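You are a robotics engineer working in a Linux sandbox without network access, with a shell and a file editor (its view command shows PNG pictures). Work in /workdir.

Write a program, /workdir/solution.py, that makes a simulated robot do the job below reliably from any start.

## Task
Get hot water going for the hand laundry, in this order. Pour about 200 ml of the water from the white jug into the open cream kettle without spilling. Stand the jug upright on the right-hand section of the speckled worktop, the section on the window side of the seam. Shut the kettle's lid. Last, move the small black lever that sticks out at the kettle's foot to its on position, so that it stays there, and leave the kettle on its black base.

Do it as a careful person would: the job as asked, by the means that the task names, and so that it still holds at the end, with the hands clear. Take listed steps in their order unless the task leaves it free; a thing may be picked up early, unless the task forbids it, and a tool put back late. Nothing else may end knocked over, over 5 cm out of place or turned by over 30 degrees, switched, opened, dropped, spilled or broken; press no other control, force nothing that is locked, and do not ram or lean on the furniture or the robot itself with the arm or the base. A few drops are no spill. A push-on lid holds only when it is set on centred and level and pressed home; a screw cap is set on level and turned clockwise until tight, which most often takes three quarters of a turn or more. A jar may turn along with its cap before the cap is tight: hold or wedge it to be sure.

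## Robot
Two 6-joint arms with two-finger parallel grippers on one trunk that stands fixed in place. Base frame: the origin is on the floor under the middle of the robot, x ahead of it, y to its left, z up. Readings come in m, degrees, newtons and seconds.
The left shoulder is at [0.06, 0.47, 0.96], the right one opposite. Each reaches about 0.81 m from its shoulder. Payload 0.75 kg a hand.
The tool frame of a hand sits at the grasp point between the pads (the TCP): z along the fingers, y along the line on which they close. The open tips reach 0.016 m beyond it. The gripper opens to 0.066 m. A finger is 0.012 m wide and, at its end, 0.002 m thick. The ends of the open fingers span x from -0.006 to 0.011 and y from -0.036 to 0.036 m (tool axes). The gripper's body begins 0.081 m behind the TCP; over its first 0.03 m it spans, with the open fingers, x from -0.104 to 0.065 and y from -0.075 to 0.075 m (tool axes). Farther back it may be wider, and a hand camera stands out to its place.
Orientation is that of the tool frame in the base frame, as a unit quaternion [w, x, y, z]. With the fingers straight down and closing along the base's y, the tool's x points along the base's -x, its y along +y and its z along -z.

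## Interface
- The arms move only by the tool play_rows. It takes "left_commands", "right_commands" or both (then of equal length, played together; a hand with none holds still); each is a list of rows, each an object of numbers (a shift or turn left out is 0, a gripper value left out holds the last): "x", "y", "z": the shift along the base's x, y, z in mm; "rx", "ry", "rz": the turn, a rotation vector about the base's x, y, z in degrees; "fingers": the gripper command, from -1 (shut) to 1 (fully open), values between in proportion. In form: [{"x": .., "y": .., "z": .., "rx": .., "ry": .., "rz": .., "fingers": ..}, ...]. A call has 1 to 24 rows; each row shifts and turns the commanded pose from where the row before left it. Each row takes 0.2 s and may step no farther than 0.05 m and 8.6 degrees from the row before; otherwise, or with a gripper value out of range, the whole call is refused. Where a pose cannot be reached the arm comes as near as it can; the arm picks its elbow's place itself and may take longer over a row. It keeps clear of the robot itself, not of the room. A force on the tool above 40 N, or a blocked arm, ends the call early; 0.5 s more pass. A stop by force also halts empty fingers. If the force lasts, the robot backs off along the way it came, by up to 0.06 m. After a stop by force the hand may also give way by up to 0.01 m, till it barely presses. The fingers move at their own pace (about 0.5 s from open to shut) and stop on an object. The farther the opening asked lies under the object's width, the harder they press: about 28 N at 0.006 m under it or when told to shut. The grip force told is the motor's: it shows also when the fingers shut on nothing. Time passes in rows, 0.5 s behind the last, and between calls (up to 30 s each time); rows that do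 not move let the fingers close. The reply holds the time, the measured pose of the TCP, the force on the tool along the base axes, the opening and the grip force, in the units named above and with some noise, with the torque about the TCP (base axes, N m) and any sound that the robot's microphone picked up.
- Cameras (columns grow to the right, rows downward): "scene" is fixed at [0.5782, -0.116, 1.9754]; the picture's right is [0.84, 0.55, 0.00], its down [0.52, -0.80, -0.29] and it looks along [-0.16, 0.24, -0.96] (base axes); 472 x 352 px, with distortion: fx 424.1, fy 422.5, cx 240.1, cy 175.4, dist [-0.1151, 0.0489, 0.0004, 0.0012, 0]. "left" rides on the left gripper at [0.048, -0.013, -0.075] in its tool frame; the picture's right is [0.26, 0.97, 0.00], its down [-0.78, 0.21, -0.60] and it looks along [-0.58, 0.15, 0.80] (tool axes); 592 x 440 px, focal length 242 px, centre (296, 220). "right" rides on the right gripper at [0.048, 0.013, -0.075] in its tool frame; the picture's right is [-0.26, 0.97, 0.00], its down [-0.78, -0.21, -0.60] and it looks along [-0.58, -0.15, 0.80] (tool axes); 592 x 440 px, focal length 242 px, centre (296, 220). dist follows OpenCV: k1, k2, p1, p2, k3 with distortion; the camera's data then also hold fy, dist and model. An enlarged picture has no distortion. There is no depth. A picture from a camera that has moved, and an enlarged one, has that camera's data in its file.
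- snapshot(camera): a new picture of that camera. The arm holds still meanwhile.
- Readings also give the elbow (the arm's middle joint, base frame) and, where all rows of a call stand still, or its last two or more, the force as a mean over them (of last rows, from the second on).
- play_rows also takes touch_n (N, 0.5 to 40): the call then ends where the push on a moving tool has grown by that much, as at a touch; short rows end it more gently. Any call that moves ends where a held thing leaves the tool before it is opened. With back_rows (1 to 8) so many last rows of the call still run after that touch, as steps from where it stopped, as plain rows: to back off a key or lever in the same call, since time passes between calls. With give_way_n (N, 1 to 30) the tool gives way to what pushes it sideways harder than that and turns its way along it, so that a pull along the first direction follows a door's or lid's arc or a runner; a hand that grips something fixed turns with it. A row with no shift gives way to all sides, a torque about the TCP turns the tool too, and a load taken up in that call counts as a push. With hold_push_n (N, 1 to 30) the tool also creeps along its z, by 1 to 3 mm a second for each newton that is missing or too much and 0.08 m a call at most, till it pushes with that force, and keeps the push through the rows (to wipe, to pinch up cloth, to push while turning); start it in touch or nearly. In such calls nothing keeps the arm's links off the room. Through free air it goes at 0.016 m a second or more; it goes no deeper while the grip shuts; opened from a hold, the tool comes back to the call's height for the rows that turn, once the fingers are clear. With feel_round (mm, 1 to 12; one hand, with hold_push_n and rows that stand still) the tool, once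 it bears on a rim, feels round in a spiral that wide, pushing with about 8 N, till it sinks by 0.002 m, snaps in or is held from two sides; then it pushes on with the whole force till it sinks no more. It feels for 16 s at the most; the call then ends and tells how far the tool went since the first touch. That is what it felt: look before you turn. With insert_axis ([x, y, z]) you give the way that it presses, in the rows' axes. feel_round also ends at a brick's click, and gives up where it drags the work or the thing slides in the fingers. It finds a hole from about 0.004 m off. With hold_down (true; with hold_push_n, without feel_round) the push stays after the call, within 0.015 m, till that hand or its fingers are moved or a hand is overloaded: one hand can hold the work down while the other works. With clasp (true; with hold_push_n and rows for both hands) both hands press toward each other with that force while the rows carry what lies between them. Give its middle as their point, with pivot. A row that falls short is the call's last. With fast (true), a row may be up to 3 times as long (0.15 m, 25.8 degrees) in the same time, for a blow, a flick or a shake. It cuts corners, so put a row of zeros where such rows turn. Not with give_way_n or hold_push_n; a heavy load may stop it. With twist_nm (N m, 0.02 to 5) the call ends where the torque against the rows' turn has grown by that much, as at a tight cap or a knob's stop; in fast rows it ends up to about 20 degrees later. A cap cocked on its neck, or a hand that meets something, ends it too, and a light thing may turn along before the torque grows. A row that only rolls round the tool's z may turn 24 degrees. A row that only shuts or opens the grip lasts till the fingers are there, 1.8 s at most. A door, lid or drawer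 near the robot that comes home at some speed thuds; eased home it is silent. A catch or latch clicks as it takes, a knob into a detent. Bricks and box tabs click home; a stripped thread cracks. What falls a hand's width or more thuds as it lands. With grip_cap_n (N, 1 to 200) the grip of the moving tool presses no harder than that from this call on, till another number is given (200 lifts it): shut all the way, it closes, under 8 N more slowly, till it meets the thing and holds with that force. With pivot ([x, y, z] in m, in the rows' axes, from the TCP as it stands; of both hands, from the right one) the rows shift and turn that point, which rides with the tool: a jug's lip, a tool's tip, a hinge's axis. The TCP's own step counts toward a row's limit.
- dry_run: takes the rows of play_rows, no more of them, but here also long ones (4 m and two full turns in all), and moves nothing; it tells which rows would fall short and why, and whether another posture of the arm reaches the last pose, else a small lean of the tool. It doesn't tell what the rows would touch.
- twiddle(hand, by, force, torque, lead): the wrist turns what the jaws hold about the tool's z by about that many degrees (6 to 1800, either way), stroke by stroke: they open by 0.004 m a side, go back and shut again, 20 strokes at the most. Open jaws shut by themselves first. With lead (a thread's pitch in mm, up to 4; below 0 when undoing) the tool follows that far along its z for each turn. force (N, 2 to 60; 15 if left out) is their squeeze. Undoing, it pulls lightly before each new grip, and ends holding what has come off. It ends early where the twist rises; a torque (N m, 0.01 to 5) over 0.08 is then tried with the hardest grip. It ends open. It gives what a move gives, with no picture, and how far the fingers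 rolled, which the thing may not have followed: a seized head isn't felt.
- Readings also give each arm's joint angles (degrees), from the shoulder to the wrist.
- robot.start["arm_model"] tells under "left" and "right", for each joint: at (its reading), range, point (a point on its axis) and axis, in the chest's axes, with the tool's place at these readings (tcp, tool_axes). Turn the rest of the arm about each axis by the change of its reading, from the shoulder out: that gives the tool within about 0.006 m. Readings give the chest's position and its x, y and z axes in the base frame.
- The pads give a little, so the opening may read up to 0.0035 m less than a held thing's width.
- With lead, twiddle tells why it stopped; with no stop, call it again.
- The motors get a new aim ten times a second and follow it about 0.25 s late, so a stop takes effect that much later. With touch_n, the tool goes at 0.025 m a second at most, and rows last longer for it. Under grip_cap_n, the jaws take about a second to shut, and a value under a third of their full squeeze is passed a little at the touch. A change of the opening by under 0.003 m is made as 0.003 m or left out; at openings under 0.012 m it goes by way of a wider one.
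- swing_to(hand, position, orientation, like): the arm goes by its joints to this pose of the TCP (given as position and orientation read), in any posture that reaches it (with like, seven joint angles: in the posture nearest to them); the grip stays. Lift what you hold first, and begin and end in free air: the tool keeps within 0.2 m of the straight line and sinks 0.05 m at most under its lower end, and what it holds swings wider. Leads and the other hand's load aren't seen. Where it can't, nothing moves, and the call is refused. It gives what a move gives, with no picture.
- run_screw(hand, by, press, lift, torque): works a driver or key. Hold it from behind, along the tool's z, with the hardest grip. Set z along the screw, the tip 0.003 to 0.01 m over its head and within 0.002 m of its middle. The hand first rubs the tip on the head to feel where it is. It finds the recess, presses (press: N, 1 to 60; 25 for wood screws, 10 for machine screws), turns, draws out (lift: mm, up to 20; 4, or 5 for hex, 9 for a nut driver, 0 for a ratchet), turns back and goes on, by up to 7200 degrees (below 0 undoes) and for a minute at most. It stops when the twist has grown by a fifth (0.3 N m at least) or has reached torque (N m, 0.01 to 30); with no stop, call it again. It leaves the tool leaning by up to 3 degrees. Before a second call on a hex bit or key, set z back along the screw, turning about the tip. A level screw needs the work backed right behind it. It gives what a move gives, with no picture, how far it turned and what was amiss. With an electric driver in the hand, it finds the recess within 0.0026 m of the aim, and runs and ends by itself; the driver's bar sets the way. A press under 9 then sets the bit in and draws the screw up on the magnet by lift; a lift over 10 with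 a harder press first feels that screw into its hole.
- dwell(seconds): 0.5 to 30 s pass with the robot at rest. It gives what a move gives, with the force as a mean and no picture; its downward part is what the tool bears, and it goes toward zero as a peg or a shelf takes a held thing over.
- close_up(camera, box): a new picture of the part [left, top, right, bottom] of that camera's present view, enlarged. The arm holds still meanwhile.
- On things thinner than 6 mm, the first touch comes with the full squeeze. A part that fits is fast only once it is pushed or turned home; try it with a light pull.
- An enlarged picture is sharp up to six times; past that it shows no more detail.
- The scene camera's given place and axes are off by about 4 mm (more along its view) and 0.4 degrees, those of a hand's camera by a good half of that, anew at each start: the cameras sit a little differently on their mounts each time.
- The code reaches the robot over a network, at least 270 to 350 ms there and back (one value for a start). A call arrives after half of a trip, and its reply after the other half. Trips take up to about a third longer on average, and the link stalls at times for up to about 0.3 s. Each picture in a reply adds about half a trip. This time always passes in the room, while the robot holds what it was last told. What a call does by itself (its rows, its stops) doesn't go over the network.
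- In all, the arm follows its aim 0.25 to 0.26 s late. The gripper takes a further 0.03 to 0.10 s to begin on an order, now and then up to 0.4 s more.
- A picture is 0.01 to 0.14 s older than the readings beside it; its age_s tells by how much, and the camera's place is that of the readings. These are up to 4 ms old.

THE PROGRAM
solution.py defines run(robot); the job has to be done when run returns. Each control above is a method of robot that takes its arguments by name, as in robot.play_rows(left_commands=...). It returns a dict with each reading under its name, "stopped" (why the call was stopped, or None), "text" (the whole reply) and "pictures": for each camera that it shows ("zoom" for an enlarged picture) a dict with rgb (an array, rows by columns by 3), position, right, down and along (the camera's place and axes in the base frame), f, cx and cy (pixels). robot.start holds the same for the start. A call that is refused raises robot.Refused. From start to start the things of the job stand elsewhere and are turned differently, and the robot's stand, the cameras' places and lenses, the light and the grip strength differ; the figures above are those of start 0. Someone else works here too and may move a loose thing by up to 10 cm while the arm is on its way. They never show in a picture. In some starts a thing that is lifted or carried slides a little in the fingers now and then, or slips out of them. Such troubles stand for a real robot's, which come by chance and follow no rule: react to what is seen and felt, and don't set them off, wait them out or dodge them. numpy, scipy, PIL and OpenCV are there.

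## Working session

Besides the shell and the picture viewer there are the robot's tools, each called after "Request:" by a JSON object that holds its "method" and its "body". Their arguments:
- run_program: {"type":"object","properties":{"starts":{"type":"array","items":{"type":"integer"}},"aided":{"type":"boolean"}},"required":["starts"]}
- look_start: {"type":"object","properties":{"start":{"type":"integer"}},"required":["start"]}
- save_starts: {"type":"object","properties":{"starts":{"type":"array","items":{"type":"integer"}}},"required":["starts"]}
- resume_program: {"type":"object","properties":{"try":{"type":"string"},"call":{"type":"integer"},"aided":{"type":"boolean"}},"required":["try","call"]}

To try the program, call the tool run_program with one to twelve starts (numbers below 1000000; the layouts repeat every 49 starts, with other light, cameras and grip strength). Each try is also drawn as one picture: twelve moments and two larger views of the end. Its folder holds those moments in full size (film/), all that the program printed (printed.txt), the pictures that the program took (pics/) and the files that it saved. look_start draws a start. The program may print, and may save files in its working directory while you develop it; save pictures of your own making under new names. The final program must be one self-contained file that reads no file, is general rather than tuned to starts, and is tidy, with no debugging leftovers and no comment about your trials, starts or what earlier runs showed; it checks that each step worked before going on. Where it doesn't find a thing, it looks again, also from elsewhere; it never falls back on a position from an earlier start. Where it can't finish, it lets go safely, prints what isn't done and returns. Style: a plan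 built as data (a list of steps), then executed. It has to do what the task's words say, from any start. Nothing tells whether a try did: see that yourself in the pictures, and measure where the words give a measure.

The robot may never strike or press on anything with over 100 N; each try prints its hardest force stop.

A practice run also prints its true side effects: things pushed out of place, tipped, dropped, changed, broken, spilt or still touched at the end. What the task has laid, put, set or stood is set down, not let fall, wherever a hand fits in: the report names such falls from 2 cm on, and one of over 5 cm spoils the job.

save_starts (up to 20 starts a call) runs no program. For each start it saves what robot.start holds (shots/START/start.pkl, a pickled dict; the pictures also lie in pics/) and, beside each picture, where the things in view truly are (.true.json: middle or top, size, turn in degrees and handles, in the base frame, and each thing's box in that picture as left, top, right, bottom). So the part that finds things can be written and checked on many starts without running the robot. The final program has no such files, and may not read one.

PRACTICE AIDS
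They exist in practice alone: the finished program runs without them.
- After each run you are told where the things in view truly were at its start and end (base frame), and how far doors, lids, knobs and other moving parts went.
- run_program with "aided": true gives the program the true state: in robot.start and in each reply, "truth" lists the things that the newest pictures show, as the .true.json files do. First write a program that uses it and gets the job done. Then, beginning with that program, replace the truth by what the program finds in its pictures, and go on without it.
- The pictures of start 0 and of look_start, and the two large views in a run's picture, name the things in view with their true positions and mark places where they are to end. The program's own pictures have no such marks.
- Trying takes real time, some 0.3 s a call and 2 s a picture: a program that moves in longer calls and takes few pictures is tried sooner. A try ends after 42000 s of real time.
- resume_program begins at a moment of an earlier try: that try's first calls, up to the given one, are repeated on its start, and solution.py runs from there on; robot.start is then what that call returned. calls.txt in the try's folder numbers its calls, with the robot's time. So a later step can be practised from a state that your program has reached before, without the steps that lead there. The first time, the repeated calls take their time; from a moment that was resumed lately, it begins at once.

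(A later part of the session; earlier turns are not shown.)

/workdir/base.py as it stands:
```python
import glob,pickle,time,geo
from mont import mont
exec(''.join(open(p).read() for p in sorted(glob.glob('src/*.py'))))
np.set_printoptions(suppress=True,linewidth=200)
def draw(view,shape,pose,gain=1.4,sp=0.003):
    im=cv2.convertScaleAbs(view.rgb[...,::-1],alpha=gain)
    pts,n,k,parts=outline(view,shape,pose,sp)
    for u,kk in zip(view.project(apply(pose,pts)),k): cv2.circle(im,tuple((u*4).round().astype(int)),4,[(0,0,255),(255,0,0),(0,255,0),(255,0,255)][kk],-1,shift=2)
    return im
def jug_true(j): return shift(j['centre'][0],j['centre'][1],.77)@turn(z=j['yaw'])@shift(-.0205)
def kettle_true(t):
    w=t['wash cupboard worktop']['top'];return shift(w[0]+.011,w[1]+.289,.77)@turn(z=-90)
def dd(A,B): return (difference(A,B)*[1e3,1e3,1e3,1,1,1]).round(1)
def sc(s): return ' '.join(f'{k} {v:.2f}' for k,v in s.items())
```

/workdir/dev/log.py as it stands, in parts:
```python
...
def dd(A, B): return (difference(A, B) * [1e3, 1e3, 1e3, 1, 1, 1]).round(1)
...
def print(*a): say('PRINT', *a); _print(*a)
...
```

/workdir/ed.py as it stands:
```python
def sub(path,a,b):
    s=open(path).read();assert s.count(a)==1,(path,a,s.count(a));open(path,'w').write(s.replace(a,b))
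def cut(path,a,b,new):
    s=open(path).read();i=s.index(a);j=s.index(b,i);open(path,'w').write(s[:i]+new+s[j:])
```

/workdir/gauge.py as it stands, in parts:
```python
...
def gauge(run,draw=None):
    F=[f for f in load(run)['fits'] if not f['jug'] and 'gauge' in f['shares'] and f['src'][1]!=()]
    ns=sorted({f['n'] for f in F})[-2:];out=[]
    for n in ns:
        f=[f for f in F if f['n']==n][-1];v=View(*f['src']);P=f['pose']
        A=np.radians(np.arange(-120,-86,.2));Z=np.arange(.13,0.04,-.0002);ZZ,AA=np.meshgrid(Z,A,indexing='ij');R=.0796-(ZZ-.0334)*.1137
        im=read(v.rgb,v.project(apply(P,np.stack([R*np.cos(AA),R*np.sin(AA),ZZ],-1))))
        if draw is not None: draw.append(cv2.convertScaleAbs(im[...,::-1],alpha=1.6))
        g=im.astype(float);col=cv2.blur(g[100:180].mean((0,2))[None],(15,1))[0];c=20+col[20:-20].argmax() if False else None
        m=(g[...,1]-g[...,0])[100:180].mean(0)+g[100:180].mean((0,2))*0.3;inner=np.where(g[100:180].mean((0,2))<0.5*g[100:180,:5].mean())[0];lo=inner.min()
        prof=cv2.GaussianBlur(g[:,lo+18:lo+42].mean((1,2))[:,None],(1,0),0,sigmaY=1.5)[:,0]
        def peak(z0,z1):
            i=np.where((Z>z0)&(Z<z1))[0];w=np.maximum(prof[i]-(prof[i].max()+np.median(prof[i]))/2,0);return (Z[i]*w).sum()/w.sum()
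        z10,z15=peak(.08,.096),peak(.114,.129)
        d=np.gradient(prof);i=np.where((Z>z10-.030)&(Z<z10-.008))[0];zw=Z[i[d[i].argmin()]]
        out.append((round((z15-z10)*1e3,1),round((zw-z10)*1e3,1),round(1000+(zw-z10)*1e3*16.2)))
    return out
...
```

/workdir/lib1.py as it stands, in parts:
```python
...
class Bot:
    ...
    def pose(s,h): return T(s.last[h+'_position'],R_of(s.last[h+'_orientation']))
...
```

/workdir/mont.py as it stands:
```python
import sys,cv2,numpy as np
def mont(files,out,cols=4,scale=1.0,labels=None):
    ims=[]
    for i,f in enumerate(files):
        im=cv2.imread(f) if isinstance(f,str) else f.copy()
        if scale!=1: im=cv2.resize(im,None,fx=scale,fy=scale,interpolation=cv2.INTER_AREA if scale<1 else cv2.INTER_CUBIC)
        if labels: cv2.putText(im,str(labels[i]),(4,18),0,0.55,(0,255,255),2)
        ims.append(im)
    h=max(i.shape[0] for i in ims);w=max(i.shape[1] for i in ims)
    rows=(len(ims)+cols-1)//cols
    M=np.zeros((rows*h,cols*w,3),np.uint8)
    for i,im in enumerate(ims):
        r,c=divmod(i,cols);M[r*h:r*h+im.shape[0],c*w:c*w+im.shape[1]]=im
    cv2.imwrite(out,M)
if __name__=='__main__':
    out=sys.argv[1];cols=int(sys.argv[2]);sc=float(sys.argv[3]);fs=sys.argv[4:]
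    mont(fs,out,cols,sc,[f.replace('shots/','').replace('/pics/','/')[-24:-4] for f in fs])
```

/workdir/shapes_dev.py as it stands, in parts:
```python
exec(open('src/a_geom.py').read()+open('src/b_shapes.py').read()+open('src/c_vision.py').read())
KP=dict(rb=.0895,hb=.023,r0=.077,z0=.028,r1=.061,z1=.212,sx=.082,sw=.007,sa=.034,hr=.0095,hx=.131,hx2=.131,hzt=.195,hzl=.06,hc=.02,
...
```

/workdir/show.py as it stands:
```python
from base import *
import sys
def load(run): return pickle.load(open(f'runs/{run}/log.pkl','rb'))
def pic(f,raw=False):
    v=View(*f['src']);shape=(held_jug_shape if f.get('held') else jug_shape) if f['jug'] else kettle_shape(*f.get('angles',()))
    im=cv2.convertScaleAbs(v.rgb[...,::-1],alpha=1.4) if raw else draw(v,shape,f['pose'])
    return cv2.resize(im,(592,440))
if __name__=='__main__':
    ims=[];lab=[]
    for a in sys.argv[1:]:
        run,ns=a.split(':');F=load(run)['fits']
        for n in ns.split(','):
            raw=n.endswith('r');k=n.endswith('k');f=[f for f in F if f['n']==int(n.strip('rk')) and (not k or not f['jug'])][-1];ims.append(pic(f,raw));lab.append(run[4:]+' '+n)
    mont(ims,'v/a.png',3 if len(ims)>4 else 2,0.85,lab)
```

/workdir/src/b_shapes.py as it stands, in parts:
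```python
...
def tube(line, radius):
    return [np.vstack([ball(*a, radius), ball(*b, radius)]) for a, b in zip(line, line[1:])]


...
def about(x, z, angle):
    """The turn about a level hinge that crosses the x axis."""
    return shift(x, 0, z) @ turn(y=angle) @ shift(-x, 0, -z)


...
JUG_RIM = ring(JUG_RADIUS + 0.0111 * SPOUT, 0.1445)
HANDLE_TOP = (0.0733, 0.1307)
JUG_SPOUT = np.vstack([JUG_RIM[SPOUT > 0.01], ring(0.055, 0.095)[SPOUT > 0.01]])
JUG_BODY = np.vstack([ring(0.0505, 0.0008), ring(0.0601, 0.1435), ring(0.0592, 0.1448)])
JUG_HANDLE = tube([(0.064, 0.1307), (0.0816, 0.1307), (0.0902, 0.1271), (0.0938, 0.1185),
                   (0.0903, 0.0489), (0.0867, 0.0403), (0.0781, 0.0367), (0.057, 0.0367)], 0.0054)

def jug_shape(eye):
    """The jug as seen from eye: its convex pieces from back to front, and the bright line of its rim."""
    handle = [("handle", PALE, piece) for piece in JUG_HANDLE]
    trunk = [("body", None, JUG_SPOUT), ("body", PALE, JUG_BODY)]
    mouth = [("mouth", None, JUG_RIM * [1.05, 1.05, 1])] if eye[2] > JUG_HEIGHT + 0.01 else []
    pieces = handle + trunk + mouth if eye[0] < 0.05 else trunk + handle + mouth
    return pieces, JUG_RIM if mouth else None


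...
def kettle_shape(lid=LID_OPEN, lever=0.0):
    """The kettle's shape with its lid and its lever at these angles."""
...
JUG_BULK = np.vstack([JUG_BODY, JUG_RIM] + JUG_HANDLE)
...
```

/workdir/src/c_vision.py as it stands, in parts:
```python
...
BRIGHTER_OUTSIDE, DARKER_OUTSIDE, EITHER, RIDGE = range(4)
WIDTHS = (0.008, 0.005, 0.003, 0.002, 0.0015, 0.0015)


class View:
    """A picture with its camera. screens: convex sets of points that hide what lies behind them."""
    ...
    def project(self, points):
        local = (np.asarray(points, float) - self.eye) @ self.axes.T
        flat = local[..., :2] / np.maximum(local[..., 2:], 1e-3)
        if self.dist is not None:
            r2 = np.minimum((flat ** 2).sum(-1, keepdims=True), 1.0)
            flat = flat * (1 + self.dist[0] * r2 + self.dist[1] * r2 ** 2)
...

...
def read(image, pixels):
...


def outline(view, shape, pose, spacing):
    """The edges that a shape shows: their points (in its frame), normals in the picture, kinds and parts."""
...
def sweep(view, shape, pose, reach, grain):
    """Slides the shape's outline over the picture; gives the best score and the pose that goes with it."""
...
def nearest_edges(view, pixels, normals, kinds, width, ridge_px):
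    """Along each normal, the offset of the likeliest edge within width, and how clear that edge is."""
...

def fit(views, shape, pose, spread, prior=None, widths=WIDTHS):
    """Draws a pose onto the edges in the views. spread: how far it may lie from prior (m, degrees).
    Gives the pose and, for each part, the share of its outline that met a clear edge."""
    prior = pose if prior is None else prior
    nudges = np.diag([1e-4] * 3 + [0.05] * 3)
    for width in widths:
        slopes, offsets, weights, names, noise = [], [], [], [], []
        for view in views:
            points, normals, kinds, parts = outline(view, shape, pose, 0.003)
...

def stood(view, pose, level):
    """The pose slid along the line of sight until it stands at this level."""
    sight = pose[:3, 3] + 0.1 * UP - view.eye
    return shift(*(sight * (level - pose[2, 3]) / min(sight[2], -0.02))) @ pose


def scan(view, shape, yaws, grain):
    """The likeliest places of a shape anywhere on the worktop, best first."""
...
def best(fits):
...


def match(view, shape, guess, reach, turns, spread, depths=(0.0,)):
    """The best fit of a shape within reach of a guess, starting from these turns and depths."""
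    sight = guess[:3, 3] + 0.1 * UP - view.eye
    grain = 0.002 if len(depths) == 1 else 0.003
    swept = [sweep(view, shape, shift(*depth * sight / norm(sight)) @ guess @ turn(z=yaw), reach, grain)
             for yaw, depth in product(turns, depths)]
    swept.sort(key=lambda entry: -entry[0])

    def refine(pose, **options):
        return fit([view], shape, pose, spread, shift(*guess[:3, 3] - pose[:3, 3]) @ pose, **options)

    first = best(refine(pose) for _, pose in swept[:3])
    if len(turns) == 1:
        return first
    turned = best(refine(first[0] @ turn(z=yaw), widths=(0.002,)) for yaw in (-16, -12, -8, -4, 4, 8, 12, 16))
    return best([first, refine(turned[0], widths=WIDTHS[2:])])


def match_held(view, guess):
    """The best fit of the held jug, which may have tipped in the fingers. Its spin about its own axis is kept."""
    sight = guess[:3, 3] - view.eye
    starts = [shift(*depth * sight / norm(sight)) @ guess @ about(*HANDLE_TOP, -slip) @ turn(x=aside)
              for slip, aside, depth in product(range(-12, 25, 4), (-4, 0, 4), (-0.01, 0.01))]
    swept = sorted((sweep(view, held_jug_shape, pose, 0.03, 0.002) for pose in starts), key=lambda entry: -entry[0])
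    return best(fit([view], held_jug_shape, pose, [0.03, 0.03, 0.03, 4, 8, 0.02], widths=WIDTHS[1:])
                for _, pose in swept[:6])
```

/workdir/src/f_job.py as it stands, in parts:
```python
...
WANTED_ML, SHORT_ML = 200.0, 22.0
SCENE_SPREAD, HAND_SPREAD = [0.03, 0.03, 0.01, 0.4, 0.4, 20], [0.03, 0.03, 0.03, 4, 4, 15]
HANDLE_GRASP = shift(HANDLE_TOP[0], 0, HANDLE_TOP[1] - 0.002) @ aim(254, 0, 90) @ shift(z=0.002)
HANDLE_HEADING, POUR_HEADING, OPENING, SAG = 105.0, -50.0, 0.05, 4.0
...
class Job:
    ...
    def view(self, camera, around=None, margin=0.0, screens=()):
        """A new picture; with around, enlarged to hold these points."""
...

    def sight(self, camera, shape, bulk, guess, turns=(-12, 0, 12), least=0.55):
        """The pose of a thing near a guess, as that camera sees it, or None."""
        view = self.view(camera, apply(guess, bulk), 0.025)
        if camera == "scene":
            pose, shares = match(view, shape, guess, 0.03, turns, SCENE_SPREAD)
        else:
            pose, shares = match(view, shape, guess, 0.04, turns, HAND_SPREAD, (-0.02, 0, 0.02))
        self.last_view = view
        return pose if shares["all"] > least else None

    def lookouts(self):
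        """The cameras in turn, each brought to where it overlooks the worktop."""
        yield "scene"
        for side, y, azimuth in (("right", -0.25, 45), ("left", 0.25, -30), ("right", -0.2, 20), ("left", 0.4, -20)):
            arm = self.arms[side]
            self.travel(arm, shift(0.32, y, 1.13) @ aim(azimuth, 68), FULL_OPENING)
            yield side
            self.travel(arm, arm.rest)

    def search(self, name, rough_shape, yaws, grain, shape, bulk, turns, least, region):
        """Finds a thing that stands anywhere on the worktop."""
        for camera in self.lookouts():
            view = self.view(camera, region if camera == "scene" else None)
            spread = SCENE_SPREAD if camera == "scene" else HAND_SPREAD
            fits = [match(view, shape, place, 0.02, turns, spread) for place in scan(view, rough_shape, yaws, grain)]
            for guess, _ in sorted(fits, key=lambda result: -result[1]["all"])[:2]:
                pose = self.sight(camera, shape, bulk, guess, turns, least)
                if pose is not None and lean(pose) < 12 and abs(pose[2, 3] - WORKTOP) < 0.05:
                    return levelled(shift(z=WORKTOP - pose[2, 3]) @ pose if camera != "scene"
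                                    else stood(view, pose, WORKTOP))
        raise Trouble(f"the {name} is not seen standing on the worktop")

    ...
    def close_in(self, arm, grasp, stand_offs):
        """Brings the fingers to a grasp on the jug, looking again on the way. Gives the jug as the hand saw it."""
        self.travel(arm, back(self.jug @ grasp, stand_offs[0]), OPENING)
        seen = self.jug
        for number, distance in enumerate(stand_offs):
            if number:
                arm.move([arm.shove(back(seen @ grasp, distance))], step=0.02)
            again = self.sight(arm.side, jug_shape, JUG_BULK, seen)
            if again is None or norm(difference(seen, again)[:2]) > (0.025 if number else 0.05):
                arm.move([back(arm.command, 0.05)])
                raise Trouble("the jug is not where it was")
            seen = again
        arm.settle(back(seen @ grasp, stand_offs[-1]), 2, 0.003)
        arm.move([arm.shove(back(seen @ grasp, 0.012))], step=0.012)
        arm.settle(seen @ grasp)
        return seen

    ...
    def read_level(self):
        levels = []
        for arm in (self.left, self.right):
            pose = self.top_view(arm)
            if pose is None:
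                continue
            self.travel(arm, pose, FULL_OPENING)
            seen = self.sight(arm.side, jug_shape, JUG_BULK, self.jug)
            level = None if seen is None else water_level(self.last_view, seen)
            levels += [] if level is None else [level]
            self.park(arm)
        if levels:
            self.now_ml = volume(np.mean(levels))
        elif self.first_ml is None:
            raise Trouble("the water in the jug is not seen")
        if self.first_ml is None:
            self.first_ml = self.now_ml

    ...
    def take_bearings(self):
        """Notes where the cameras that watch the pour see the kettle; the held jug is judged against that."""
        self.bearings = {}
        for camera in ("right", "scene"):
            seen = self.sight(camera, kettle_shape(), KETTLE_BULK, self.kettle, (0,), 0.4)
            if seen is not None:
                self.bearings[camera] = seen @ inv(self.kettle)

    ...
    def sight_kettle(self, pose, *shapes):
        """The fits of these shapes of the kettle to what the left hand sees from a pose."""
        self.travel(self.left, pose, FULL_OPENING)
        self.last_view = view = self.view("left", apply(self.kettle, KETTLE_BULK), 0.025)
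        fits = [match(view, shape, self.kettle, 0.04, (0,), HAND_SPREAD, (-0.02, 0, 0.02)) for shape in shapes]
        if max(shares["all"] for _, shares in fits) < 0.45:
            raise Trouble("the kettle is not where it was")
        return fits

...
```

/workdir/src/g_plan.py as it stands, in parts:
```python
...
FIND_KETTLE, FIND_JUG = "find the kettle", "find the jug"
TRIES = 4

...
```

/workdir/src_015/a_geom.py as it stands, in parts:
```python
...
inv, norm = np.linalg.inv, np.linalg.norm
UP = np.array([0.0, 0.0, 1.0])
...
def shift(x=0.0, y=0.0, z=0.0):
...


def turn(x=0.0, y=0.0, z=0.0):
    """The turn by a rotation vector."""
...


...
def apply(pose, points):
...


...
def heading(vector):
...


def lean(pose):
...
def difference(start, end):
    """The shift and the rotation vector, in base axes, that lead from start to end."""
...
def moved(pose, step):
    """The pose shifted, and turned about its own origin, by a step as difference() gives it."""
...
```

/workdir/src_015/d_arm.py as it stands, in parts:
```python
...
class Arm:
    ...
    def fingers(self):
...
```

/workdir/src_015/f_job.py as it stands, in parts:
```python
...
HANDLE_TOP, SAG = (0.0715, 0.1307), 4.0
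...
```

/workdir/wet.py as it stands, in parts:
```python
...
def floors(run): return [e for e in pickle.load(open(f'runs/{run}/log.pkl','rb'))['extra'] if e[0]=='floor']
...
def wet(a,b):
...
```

View /workdir/v/a.png

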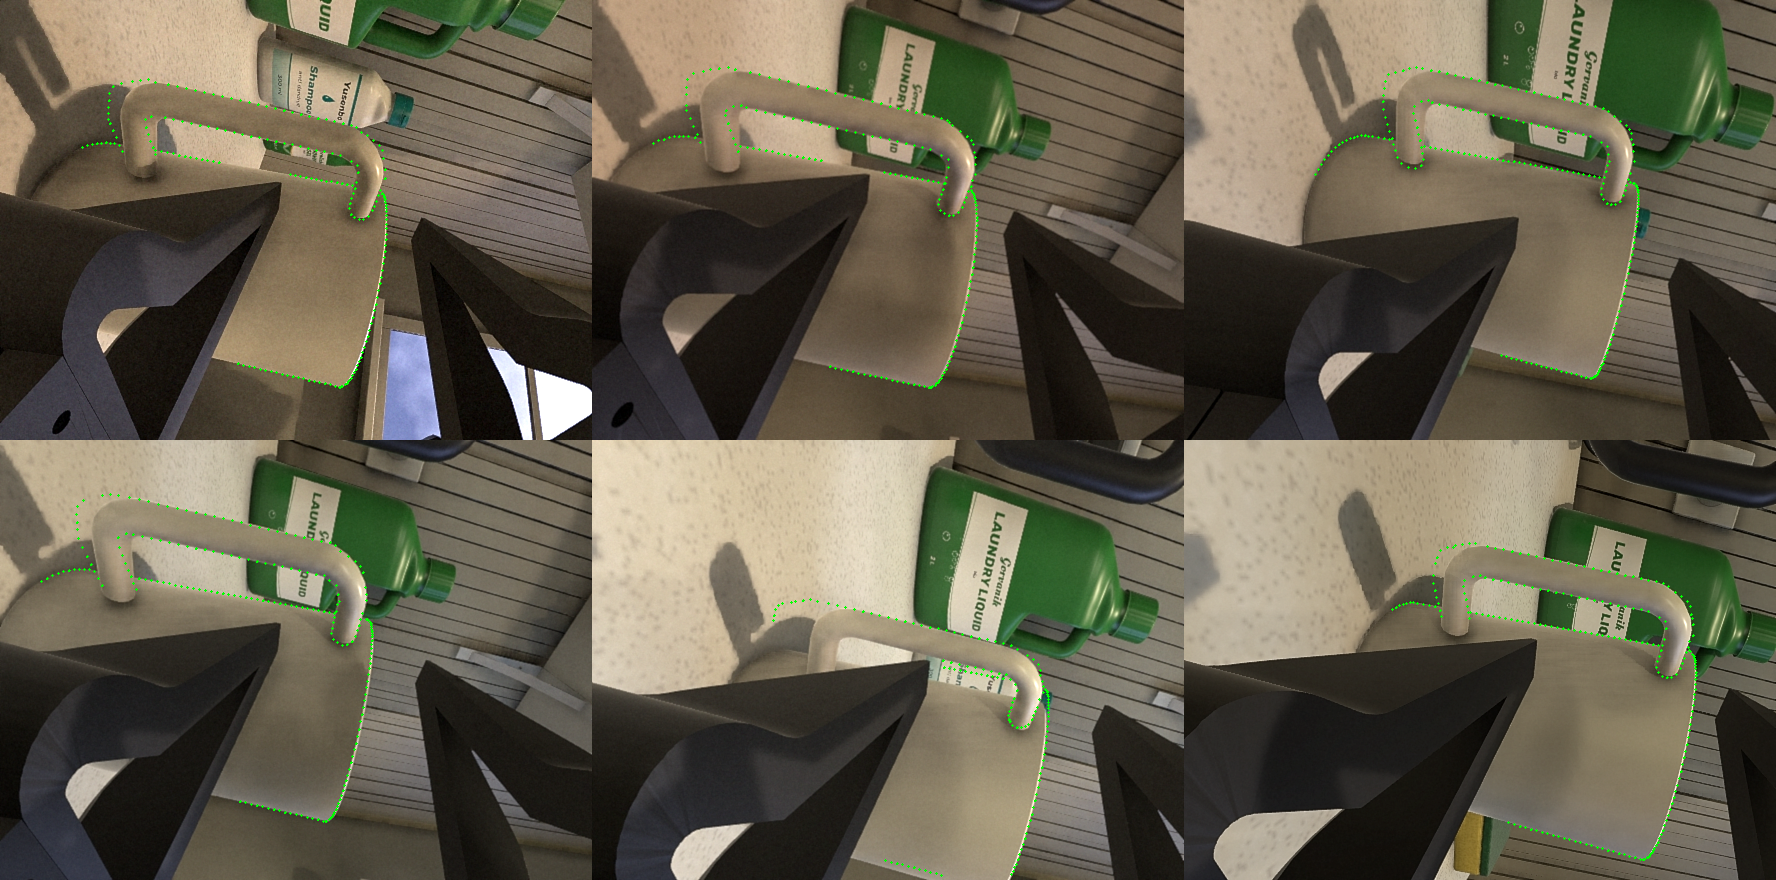

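```bash
cd /workdir && cat > t23.py <<'EOF'
from t22 import *
P=pickle.load(open('v/P.pkl','rb'))
W=[(v,p) for (s,f,v),p in zip(V,P) if f['n']!=130 and f['n']!=103 and f['n']!=63]
for s in (1,3,15,21):   # views from above as well
    for f in load(f'018_start{s}')['fits']:
        if f['jug'] and not f.get('held') and f['src'][1] and f['shares'].get('handle',0)>.6 and 'rim' in f['shares']: W.append((View(*f['src']),f['pose']))
W=W[:19]+W[19::2];print(len(W))
def line(q):
    zt,zl,rt,rl,c,t,c2,x0,x1=q;k=1-.7071
    return tube([(x0,zt),(rt-c,zt),(rt-c*k,zt-c*k),(rt,zt-c),(rl,zl+c2),(rl-c2*k,zl+c2*k),(rl-c2,zl),(x1,zl)],t)
def score(q,refit):
    base.JUG_HANDLE=line(q);tot=0
    for i,(v,p) in enumerate(W):
        if refit: p=fit([v],jug_shape,p,HAND_SPREAD,widths=(.003,.002,.0015))[0];W[i]=(v,p)
        pts,n,k,parts=outline(v,jug_shape,p,.002);m=parts=='handle';w=apply(p,pts[m])
        if m.sum()<5: continue
        scl=v.focal[0]/((w-v.eye)@v.axes[2]);o,c=nearest_edges(v,v.project(w),n[m],k[m],.004*np.median(scl),.002*scl)
        tot+=(c/(1+(o/scl/.001)**2)).mean()
    return tot/len(W)
q=np.array([.1307,.0405,.0938,.0903,.0122,.0054,.0122,.064,.057])
for it,st in enumerate((.001,.001,.0005,.0005,.0003)):
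    b=score(q,True)
    for i in range(len(q)):
        for sg in (1,-1):
            while True:
                r=q.copy();r[i]+=sg*st*(.4 if i==5 else 2 if i in (4,6) else 1);s=score(r,False)
                if s<=b: break
                q,b=r,s
    print(it,round(b,3),q.round(4),flush=True)
EOF
time python t23.py
```

```text
31
0 0.627 [0.1297 0.0405 0.0938 0.0903 0.0122 0.0054 0.0122 0.065  0.059 ]
1 0.648 [0.1297 0.0405 0.0938 0.0903 0.0122 0.0054 0.0122 0.065  0.059 ]
2 0.649 [0.1297 0.0405 0.0938 0.0903 0.0132 0.0054 0.0122 0.0645 0.059 ]
3 0.65 [0.1297 0.0405 0.0938 0.0903 0.0132 0.0054 0.0122 0.0645 0.059 ]
4 0.653 [0.1297 0.0402 0.0938 0.0903 0.0132 0.0054 0.0128 0.0645 0.059 ]
real	0m21.030s
user	0m20.891s
sys	0m0.167s
```

```bash
cd /workdir && python - <<'EOF'
from ed import *
cut('src/b_shapes.py','JUG_HANDLE = tube','\n\n\ndef jug_shape','''JUG_HANDLE = tube([(0.0645, 0.1297), (0.0806, 0.1297), (0.0899, 0.1258), (0.0938, 0.1165),
                   (0.0903, 0.053), (0.0866, 0.044), (0.0775, 0.0402), (0.059, 0.0402)], 0.0054)''')
sub('src/b_shapes.py','(0.0733, 0.1307)','(0.073, 0.1297)')
sub('src/f_job.py','HANDLE_TOP[1] - 0.002)','HANDLE_TOP[1] - 0.001)')
EOF
cat > t24.py <<'EOF'
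from t22 import *
def match2(view, shape, guess, reach, turns, spread, depths=(0.0,),N=3,again=True):
    sight = guess[:3, 3] + 0.1 * UP - view.eye
    grain = 0.002 if len(depths) == 1 else 0.003
    swept = [sweep(view, shape, shift(*depth * sight / norm(sight)) @ guess @ turn(z=yaw), reach, grain) for yaw, depth in product(turns, depths)]
    if again: swept=[sweep(view,shape,p,0.012,0.002) for _,p in swept]
    swept.sort(key=lambda entry: -entry[0])
    def refine(pose, **options): return fit([view], shape, pose, spread, shift(*guess[:3, 3] - pose[:3, 3]) @ pose, **options)
    first = best(refine(pose) for _, pose in swept[:N])
    if len(turns) == 1: return first
    turned = best(refine(first[0] @ turn(z=yaw), widths=(0.002,)) for yaw in (-16, -12, -8, -4, 4, 8, 12, 16))
    return best([first, refine(turned[0], widths=WIDTHS[2:])])
P=pickle.load(open('v/P.pkl','rb'));P[13]=None
R=[]
for (s,f,v),p in zip(V,P):
    if p is None: p=match2(v,jug_shape,moved(f['guess'],np.array([-.013,-.024,.009,.6,-2.6,-3.4])),.02,(0,),HAND_SPREAD,(-.01,0,.01))[0]
    p,S=fit([v],jug_shape,p,HAND_SPREAD);R.append((v,p,f['guess']))
    print(round(S['all'],2),end=' ')
print()
for name,kw in dict(old=dict(again=False),again={},again5=dict(N=5),five=dict(N=5,depths=(-.024,-.012,0,.012,.024)),noturn=dict(turns=(0,),depths=(-.024,-.012,0,.012,.024),N=4)).items():
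    rng=np.random.default_rng(0);E=[];t0=time.time()
    for v,p,g in R:
        for k in range(3):
            guess=moved(p,np.r_[rng.normal(0,.012,3),rng.normal(0,1.8,3)])
            a=dict(turns=(-12,0,12),depths=(-.02,0,.02));a.update(kw)
            q,S=match2(v,jug_shape,guess,.04,spread=HAND_SPREAD,**a);E.append((norm(difference(p@HANDLE_GRASP,q@HANDLE_GRASP)[:3])*1e3,S['all']))
    E=np.array(E);print(name,'bad',(E[:,0]>3).sum(),'of',len(E),np.median(E[:,0]).round(1),E[E[:,0]>3].round(2).tolist(),round((time.time()-t0)/len(E),2),flush=True)
EOF
time python t24.py
```

```text
0.94 0.93 0.95 0.95 0.95 0.9 0.96 0.92 0.94 0.95 0.91 0.97 0.95 0.95 0.96 0.93 0.94 0.95 0.93 0.95 0.91 0.95 
old bad 10 of 66 0.0 [[10.37, 0.71], [35.93, 0.65], [20.01, 0.76], [18.09, 0.66], [6.86, 0.78], [15.45, 0.83], [18.92, 0.67], [19.47, 0.68], [19.44, 0.74], [9.56, 0.62]] 0.23
again bad 5 of 66 0.0 [[13.14, 0.77], [15.49, 0.82], [15.15, 0.82], [19.16, 0.66], [9.09, 0.83]] 0.26
again5 bad 3 of 66 0.0 [[15.49, 0.82], [19.16, 0.66], [9.09, 0.83]] 0.34
five bad 3 of 66 0.0 [[7.56, 0.83], [15.33, 0.82], [9.07, 0.83]] 0.38
noturn bad 2 of 66 0.0 [[15.49, 0.82], [8.99, 0.83]] 0.19
real	1m34.328s
user	1m31.919s
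sys	0m0.282s
```

```bash
cd /workdir && python - <<'EOF'
s=open('t24.py').read()
s=s.replace("P=pickle.load","""def match3(view, shape, guess, reach, turns, spread, depths=(0.0,),N=4,T2=(-10,-5,0,5,10),D2=.5,wide=0):
    sight = guess[:3, 3] + 0.1 * UP - view.eye
    def attempt(centre, reach, turns, depths,W):
        swept = [sweep(view, shape, shift(*depth * sight / norm(sight)) @ centre @ turn(z=yaw), reach, 0.003 if reach>.02 else .002) for yaw, depth in product(turns, depths)]
        swept.sort(key=lambda entry: -entry[0])
        return best(fit([view], shape, pose, spread, shift(*guess[:3, 3] - pose[:3, 3]) @ pose,W) for _, pose in swept[:N])
    first=attempt(guess,reach,turns,depths,WIDTHS)
    second=attempt(shift(*first[0][:3,3]-guess[:3,3])@guess,.02,T2,D2*np.array(depths),WIDTHS[wide:])
    return best([first,second])
P=pickle.load""",1)
s=s.replace("q,S=match2(","q,S=match3(")
i=s.index('dict(old=');j=s.index('.items()')
s=s[:i]+"dict(a={},b=dict(wide=2),c=dict(wide=1,D2=1),d=dict(wide=1,N=6),e=dict(wide=1,T2=(-5,0,5),turns=(0,),depths=(-.024,-.012,0,.012,.024)))"+s[j:]
open('t25.py','w').write(s)
EOF
time python t25.py | tail -5
```

```text
a bad 2 of 66 0.0 [[27.38, 0.63], [15.45, 0.83]] 0.4
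b bad 6 of 66 0.0 [[27.38, 0.63], [6.64, 0.78], [15.45, 0.83], [4.47, 0.77], [3.03, 0.83], [4.15, 0.64]] 0.34
c bad 2 of 66 0.0 [[12.79, 0.71], [15.45, 0.83]] 0.36
d bad 0 of 66 0.0 [] 0.52
e bad 0 of 66 0.0 [] 0.36
real	2m12.350s
user	2m11.183s
sys	0m0.280s
```

```bash
cd /workdir && python - <<'EOF'
from ed import *
cut('src/c_vision.py','def match(view','def match_held','''def refine(view, shape, starts, reach, grain, spread, prior=None):
    """Sweeps from each start, draws the likeliest few onto the edges and gives the best fit."""
    swept = sorted((sweep(view, shape, pose, reach, grain) for pose in starts), key=lambda entry: -entry[0])
    return best(fit(view, shape, pose, spread, pose if prior is None else prior) for _, pose in swept[:5])


def deeper(view, pose, depth):
    sight = pose[:3, 3] + 0.1 * UP - view.eye
    return shift(*depth * sight / norm(sight)) @ pose


def match(view, shape, guess, reach, spread, depths, turns=(0,)):
    """The best fit of a shape within reach of a guess, starting from these depths and turns."""
    prior = guess if len(turns) == 1 else None
    starts = [deeper(view, guess @ turn(z=yaw), depth) for yaw, depth in product(turns, depths)]
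    first = refine(view, shape, starts, reach, 0.002 if len(depths) == 1 else 0.003, spread, prior)
    near = shift(*first[0][:3, 3] - guess[:3, 3]) @ guess @ turn(z=heading((inv(guess) @ first[0])[:3, 0]))
    starts = [deeper(view, near @ turn(z=yaw), depth / 2) for yaw, depth in product((-10, -5, 0, 5, 10), depths)]
    return best([first, refine(view, shape, starts, 0.02, 0.002, spread, prior)])


''')
s=open('src/c_vision.py').read();i=s.index('def match_held')
s=s[:i]+'''def match_held(view, guess):
    """The best fit of the held jug, which may have tipped in the fingers. Its spin about its own axis is kept."""
    starts = [deeper(view, guess @ about(*HANDLE_TOP, -slip) @ turn(x=aside), depth)
              for slip, aside, depth in product(range(-12, 25, 4), (-4, 0, 4), (-0.01, 0.01))]
    first = refine(view, held_jug_shape, starts, 0.03, 0.002, HELD_SPREAD)
    starts = [deeper(view, first[0] @ turn(aside, slip), depth)
              for slip, aside, depth in product((-3, 0, 3), (-3, 0, 3), (-0.008, 0, 0.008))]
    return best([first, refine(view, held_jug_shape, starts, 0.012, 0.002, HELD_SPREAD)])
'''
open('src/c_vision.py','w').write(s)
cut('src/c_vision.py','def fit(views','def stood','''def fit(view, shape, pose, spread, prior):
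    """Draws a pose onto the edges in a view. spread: how far it may lie from prior (m, degrees).
    Gives the pose and, for each part, the share of its outline that met a clear edge."""
    nudges = np.diag([1e-4] * 3 + [0.05] * 3)
    for width in (0.008, 0.005, 0.003, 0.002, 0.0015, 0.0015):
        points, normals, kinds, parts = outline(view, shape, pose, 0.003)
        if len(points) == 0:
            return pose, {"all": 0.0}
        world = apply(pose, points)
        pixels = view.project(world)
        scales = view.focal[0] / np.maximum((world - view.eye) @ view.axes[2], 0.02)
        scale = np.median(scales)
        offsets, clear = nearest_edges(view, pixels, normals, kinds, max(2.0, width * scale), 0.002 * scales)
        slopes = np.stack([((view.project(apply(moved(pose, d), points)) - pixels) * normals).sum(1) / d.sum()
                           for d in nudges], 1)
        noise = max(0.6, 0.25 * width * scale)
        step, stiffness = np.zeros(6), np.diag(1 / np.square(spread))
        stiffness[3:, 3:] = pose[:3, :3] @ stiffness[3:, 3:] @ pose[:3, :3].T
        for _ in range(6):
            miss = (offsets - slopes @ step) / noise
            weight = 0.2 * clear ** 2 / noise ** 2 / (1 + (miss / 1.5) ** 2) ** 2
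            step = np.linalg.solve(slopes.T * weight @ slopes + stiffness,
                                   slopes.T * weight @ offsets + stiffness @ difference(pose, prior))
        pose = moved(pose, step)
    met = (np.abs(miss) < 2) & (clear > 0.4)
    shares = {str(part): float(met[parts == part].mean()) for part in np.unique(parts)}
    return pose, {"all": float(met.sum() / max(len(met), 120)), **shares}


''')
sub('src/c_vision.py','WIDTHS = (0.008, 0.005, 0.003, 0.002, 0.0015, 0.0015)\n','''Doubt = namedtuple("Doubt", "reach spread depths")
SCENE_DOUBT = Doubt(0.03, [0.03, 0.03, 0.01, 0.4, 0.4, 20], (0.0,))
HAND_DOUBT = Doubt(0.04, [0.03, 0.03, 0.03, 4, 4, 8], (-0.024, -0.012, 0, 0.012, 0.024))
HELD_SPREAD = [0.03, 0.03, 0.03, 4, 8, 0.02]
''')
cut('src/c_vision.py','def match(view','def match_held','''def match(view, shape, guess, doubt, turns=(0,)):
    """The best fit of a shape near a guess, starting from these turns."""
    reach, spread, depths = doubt
    prior = guess if len(turns) == 1 else None
    starts = [deeper(view, guess @ turn(z=yaw), depth) for yaw, depth in product(turns, depths)]
    first = refine(view, shape, starts, reach, 0.002 if len(depths) == 1 else 0.003, spread, prior)
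    near = shift(*first[0][:3, 3] - guess[:3, 3]) @ guess @ turn(z=heading((inv(guess) @ first[0])[:3, 0]))
    starts = [deeper(view, near @ turn(z=yaw), depth / 2) for yaw, depth in product((-10, -5, 0, 5, 10), depths)]
    return best([first, refine(view, shape, starts, 0.02, 0.002, spread, prior)])


''')
F='src/f_job.py'
sub(F,'SCENE_SPREAD, HAND_SPREAD = [0.03, 0.03, 0.01, 0.4, 0.4, 20], [0.03, 0.03, 0.03, 4, 4, 15]\n','DOUBTS = {"scene": SCENE_DOUBT, "left": HAND_DOUBT, "right": HAND_DOUBT}\n')
cut(F,'    def sight(self','    def lookouts','''    def sight(self, camera, shape, bulk, guess, least, turns=(0,)):
        """The pose of a thing near a guess, as that camera sees it, or None."""
        self.last_view = self.view(camera, apply(guess, bulk), 0.025)
        pose, shares = match(self.last_view, shape, guess, DOUBTS[camera], turns)
        return pose if shares["all"] > least else None

''')
sub(F,'''            spread = SCENE_SPREAD if camera == "scene" else HAND_SPREAD
            fits = [match(view, shape, place, 0.02, turns, spread) for place in scan(view, rough_shape, yaws, grain)]
''','''            doubt = DOUBTS[camera]._replace(reach=0.02, depths=(0.0,))
            fits = [match(view, shape, place, doubt, turns) for place in scan(view, rough_shape, yaws, grain)]
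''')
sub(F,'guess, turns, least)','guess, least, turns)')
sub(F,'jug_shape, JUG_BULK, seen)','jug_shape, JUG_BULK, seen, 0.65)')
sub(F,'jug_shape, JUG_BULK, self.jug)','jug_shape, JUG_BULK, self.jug, 0.55)')
sub(F,'self.kettle, (0,), 0.4)','self.kettle, 0.4)')
sub(F,'match(view, shape, self.kettle, 0.04, (0,), HAND_SPREAD, (-0.02, 0, 0.02))','match(view, shape, self.kettle, HAND_DOUBT)')
sub('src/g_plan.py','TRIES = 4','TRIES = 6')
EOF
cat > t26.py <<'EOF'
from show import *
import sys
for run in sys.argv[1:]:
    L=load(run);print('==',run)
    for f in L['fits']:
        v=View(*f['src']);t0=time.time();cam='hand' if len(f['src'][1]) in (2,6) and v.dist is None and v.eye[2]<1.6 else 'scene'
        if f.get('held'):
            P,S=match_held(v,f['guess']);off=f['bearings']['right']
            print(f['n'],'held',f['truth']['tilt'],round(lean(inv(off)@f['pose']),1),round(lean(inv(off)@P),1),dd(f['pose'],P)[:3],round(f['shares']['all'],2),round(S['all'],2),round(time.time()-t0,1));continue
        a=f['args'];turns=a[1] if len(a[1])>3 else (0,)
        P,S=match(v,jug_shape if f['jug'] else kettle_shape(*f['angles']),f['guess'],HAND_DOUBT if cam=='hand' else SCENE_DOUBT,turns)
        d=dd(f['pose'],P)
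        if np.abs(d).max()>2 or S['all']<f['shares']['all']-.03 or S['all']<.55: print(f['n'],cam,'jug' if f['jug'] else 'kettle',d,round(f['shares']['all'],2),round(S['all'],2),round(time.time()-t0,1))
EOF
(python t26.py 018_start{1,3,4,6} > v/o1.txt & python t26.py 018_start{15,21,25,26} > v/o2.txt; wait); cat v/o1.txt v/o2.txt
```

```text
== 018_start1
9 hand jug [-0.3  0.3  0.   0.1  0.1  2.4] 0.83 0.84 0.4
43 hand jug [-1.1 -2.2  1.4 -0.4  0.2  0.4] 0.74 0.73 0.6
63 held 26 26.5 26.5 [0.  0.1 0. ] 0.77 0.79 0.5
65 held 41 41.0 41.1 [0. 0. 0.] 0.77 0.75 0.5
67 held 55 55.1 54.7 [ 0.7  1.1 -0.2] 0.71 0.79 0.5
70 held 55 54.9 54.6 [ 0.7  1.1 -0.2] 0.72 0.76 0.5
74 held 73 73.0 73.1 [-0. -0.  0.] 0.79 0.79 0.5
76 held 74 74.1 74.1 [-0. -0. -0.] 0.77 0.76 0.5
78 held 74 74.1 74.1 [0. 0. 0.] 0.76 0.76 0.5
81 held 25 25.2 25.2 [ 0.1 -0.1 -0.1] 0.81 0.81 0.5
124 hand kettle [ 1.8  0.5 -2.7 -0.5  0.5 -0.5] 0.77 0.79 1.0
138 hand kettle [ 1.5  0.5 -2.7 -0.8  0.7 -0.1] 0.74 0.75 1.0
== 018_start3
4 scene kettle [ 0.1 -0.3  0.8  0.   0.  -0. ] 0.47 0.48 0.9
48 hand jug [-1.4 -8.  -3.7 -4.8 -0.5 -3.3] 0.51 0.96 0.4
77 scene kettle [ 0. -0.  0.  0.  0.  0.] 0.47 0.47 0.5
79 held 24 24.4 24.4 [-0.   0.1  0. ] 0.76 0.76 0.5
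81 held 42 42.4 41.9 [ 0.9  1.6 -0.3] 0.76 0.76 0.5
83 held 55 55.0 55.0 [-0. -0.  0.] 0.77 0.77 0.5
85 scene kettle [-0. -0.  0.  0.  0.  0.] 0.44 0.45 0.5
86 held 55 54.9 54.9 [ 0.  0. -0.] 0.75 0.75 0.5
90 held 76 76.2 76.3 [-0.1 -0.2  0.1] 0.71 0.72 0.5
92 held 78 77.4 77.5 [-0.  -0.1  0. ] 0.75 0.71 0.5
94 held 77 77.4 77.5 [-0. -0.  0.] 0.72 0.72 0.5
97 held 24 24.2 24.2 [-0.  -0.1 -0. ] 0.8 0.8 0.5
== 018_start4
49 hand jug [-2.4  3.3 -1.2  1.3  1.1  1. ] 0.87 0.96 0.4
62 held 24 24.7 24.7 [ 0. -0. -0.] 0.8 0.8 0.5
64 held 40 40.5 40.5 [-0. -0. -0.] 0.76 0.79 0.5
66 held 55 54.8 55.1 [0.7 1.5 0.1] 0.75 0.78 0.5
69 held 55 54.9 54.9 [-0. -0.  0.] 0.77 0.78 0.5
73 held 76 75.9 75.9 [0. 0. 0.] 0.79 0.77 0.5
75 held 76 75.9 75.9 [0. 0. 0.] 0.8 0.78 0.5
78 held 25 25.3 25.3 [-0. -0. -0.] 0.8 0.8 0.5
121 hand kettle [ 2.7  0.9 -2.7 -0.4  0.3 -0.7] 0.77 0.81 1.0
133 hand kettle [ 2.   0.9 -2.7 -0.3  0.7 -0.8] 0.73 0.77 1.0
== 018_start6
56 hand jug [ 0.8 -0.9 -4.3 -0.1 -0.1 -0.3] 0.76 0.94 0.5
72 held 26 26.7 26.7 [-0.  -0.1 -0. ] 0.74 0.75 0.5
74 held 41 41.2 41.2 [0. 0. 0.] 0.68 0.72 0.5
76 held 55 55.0 54.9 [ 0.  0. -0.] 0.75 0.74 0.5
79 held 55 54.8 54.8 [-0. -0.  0.] 0.74 0.74 0.5
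83 held 73 73.5 73.5 [0. 0. 0.] 0.73 0.73 0.5
85 held 74 74.2 74.2 [-0.  0. -0.] 0.74 0.72 0.5
87 held 74 74.2 74.1 [-0.  0. -0.] 0.72 0.7 0.5
90 held 25 25.7 25.6 [ 0. -0. -0.] 0.77 0.77 0.5
135 hand kettle [ 2.3  0.8 -1.7 -0.  -0.1 -0.6] 0.7 0.77 1.0
146 hand kettle [ 1.   0.4 -2.3 -0.7  0.8 -0.1] 0.7 0.72 1.0
== 018_start15
74 hand jug [ 2.1 -1.  -4.8 -0.2 -0.7 -0.4] 0.66 0.96 0.4
76 hand jug [  4.9  -1.4   2.9   1.8  -0.9 -14. ] 0.69 0.92 0.5
95 hand jug [-0.4  0.2  0.2 -0.   0.1 -0.1] 0.89 0.85 0.5
103 hand jug [ 0.9 -1.  -0.8 -1.  -0.9 16.3] 0.61 0.97 0.4
105 hand jug [-2.4 11.1 -2.6 -0.2 -0.2  7.3] 0.76 0.96 0.4
130 hand jug [  0.8 -10.   -1.2   0.7  -2.5  -0.3] 0.42 0.96 0.4
145 hand jug [ 1.3  0.3 -3.3 -0.  -0.8  0.3] 0.61 0.96 0.4
159 held 27 26.9 26.9 [ 0. -0. -0.] 0.81 0.81 0.5
161 held 41 40.7 40.7 [-0. -0.  0.] 0.76 0.79 0.5
163 held 54 54.2 54.2 [-0.  0. -0.] 0.75 0.77 0.5
166 held 54 54.1 54.1 [-0. -0.  0.] 0.76 0.78 0.5
170 held 73 73.0 73.0 [-0.  -0.1  0. ] 0.67 0.7 0.6
172 held 73 73.0 72.8 [ 0.2  1.2 -0.3] 0.71 0.73 0.6
175 held 24 24.7 24.7 [-0. -0.  0.] 0.82 0.82 0.5
207 hand kettle [ 2.3  0.7 -1.3  0.3 -1.6  0.2] 0.71 0.72 1.1
== 018_start21
46 hand jug [ 1.8 -0.5 -4.5  0.  -0.4 -0.4] 0.8 0.95 0.5
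58 held 29 28.9 28.9 [-0.1 -0.1  0. ] 0.77 0.77 0.5
60 held 39 38.9 38.9 [ 0.  0. -0.] 0.78 0.79 0.5
62 held 54 53.9 54.1 [-0.1 -0.2  0.1] 0.68 0.7 0.5
65 held 54 53.8 53.8 [ 0.   0.1 -0. ] 0.67 0.71 0.5
69 held 75 75.4 75.3 [ 0.1  0.2 -0. ] 0.68 0.67 0.5
71 held 75 75.4 75.4 [ 0.   0.1 -0. ] 0.68 0.74 0.5
74 held 25 25.4 25.4 [ 0. -0. -0.] 0.78 0.77 0.4
122 hand kettle [ 0.6 -0.2 -1.4 -0.4  0.3 -0.1] 0.7 0.63 1.2
== 018_start25
4 scene kettle [ 0.1 -0.1  0.3  0.   0.  -0. ] 0.47 0.47 0.9
6 scene jug [  0.1  -1.2   7.2  -0.   -0.1 -16.2] 0.55 0.49 0.5
7 scene jug [  -0.5    0.     0.1    0.7    0.3 -171.7] 0.45 0.43 0.5
10 hand jug [-5.1 -5.   3.7 -0.4  0.3  1.1] 0.82 0.9 0.9
14 hand jug [ 1.6 -0.6  0.1 -0.5 -1.7  4.3] 0.69 0.78 0.4
83 hand jug [ 1.4 -1.4 -4.4 -0.3 -0.4 -0.4] 0.76 0.96 0.4
96 scene kettle [ 0. -0.  0.  0.  0. -0.] 0.48 0.48 0.5
98 held 27 26.9 26.9 [-0.1 -0.1 -0. ] 0.81 0.81 0.5
100 held 42 41.8 41.8 [-0. -0. -0.] 0.74 0.76 0.5
102 held 55 55.3 55.1 [ 1.1  1.7 -0.1] 0.76 0.76 0.5
104 scene kettle [ 0. -0.  0.  0.  0. -0.] 0.45 0.45 0.5
105 held 55 55.4 54.9 [ 0.3  0.3 -0.3] 0.72 0.78 0.5
109 held 75 74.5 74.5 [-0. -0.  0.] 0.77 0.74 0.5
111 held 75 74.4 74.5 [-0.  -0.1  0.1] 0.77 0.74 0.5
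114 held 25 24.6 24.6 [-0.  -0.1 -0. ] 0.79 0.8 0.5
== 018_start26
46 hand jug [ 1.5 -0.9 -4.4 -0.2 -0.4 -0.4] 0.78 0.96 0.5
62 held 27 27.3 26.8 [-0.6  2.8  0.5] 0.73 0.75 0.5
64 held 41 41.3 41.3 [-0. -0.  0.] 0.75 0.75 0.5
66 held 56 55.9 55.9 [-0.8 -1.5  0.1] 0.67 0.75 0.5
69 held 56 55.4 55.5 [-0.1 -0.1  0.1] 0.73 0.72 0.5
73 held 74 74.5 74.5 [-0.1 -0.1  0.1] 0.72 0.73 0.5
75 held 74 74.5 74.6 [-0.  -0.1  0.1] 0.71 0.72 0.5
78 held 24 24.5 24.5 [-0.  0.  0.] 0.77 0.77 0.5
99 scene jug [ 0.1  0.1 -0.1  0.  -0.  -0.1] 0.99 0.96 0.5
```

```bash
cd /workdir && python - <<'EOF'
from ed import *
sub('gauge.py',"inner=np.where(g[100:180].mean((0,2))<0.5*g[100:180,:5].mean())[0]","cc=g[100:180].mean((0,2));inner=np.where(cc<(cc[:5].mean()+cc.min())/2)[0]")
sub('gauge.py',"(round((z15-z10)*1e3,1),round((zw-z10)*1e3,1),round(1000+(zw-z10)*1e3*16.2))","(float(round((z15-z10)*1e3,1)),round(1000+(zw-z10)*1e3*16.2))")
EOF
python gauge.py 018_start{1,3,4,6,15,21,25,26}; cp v/a.png v/g.png; python - <<'EOF'
from wet import *
from mont import mont
ims=[];lab=[]
for s in (1,3,4,6,15,21,25,26):
    F=floors(f'018_start{s}');t,n,im=wet(F[-2],F[-1]);ims.append(cv2.cvtColor(im,cv2.COLOR_GRAY2BGR));lab.append(f'{s}')
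mont(ims,'v/a.png',4,0.9,lab)
EOF
```

```text
018_start1 [(33.9, 658), (33.9, 654)]
018_start3 [(34.0, 635), (33.6, 636)]
018_start4 [(32.9, 618), (33.6, 638)]
018_start6 [(33.5, 729), (34.4, 619)]
018_start15 [(34.2, 650), (34.2, 647)]
018_start21 [(34.3, 633), (34.3, 632)]
018_start25 [(33.8, 645), (33.8, 642)]
018_start26 [(33.8, 646), (33.7, 644)]
```

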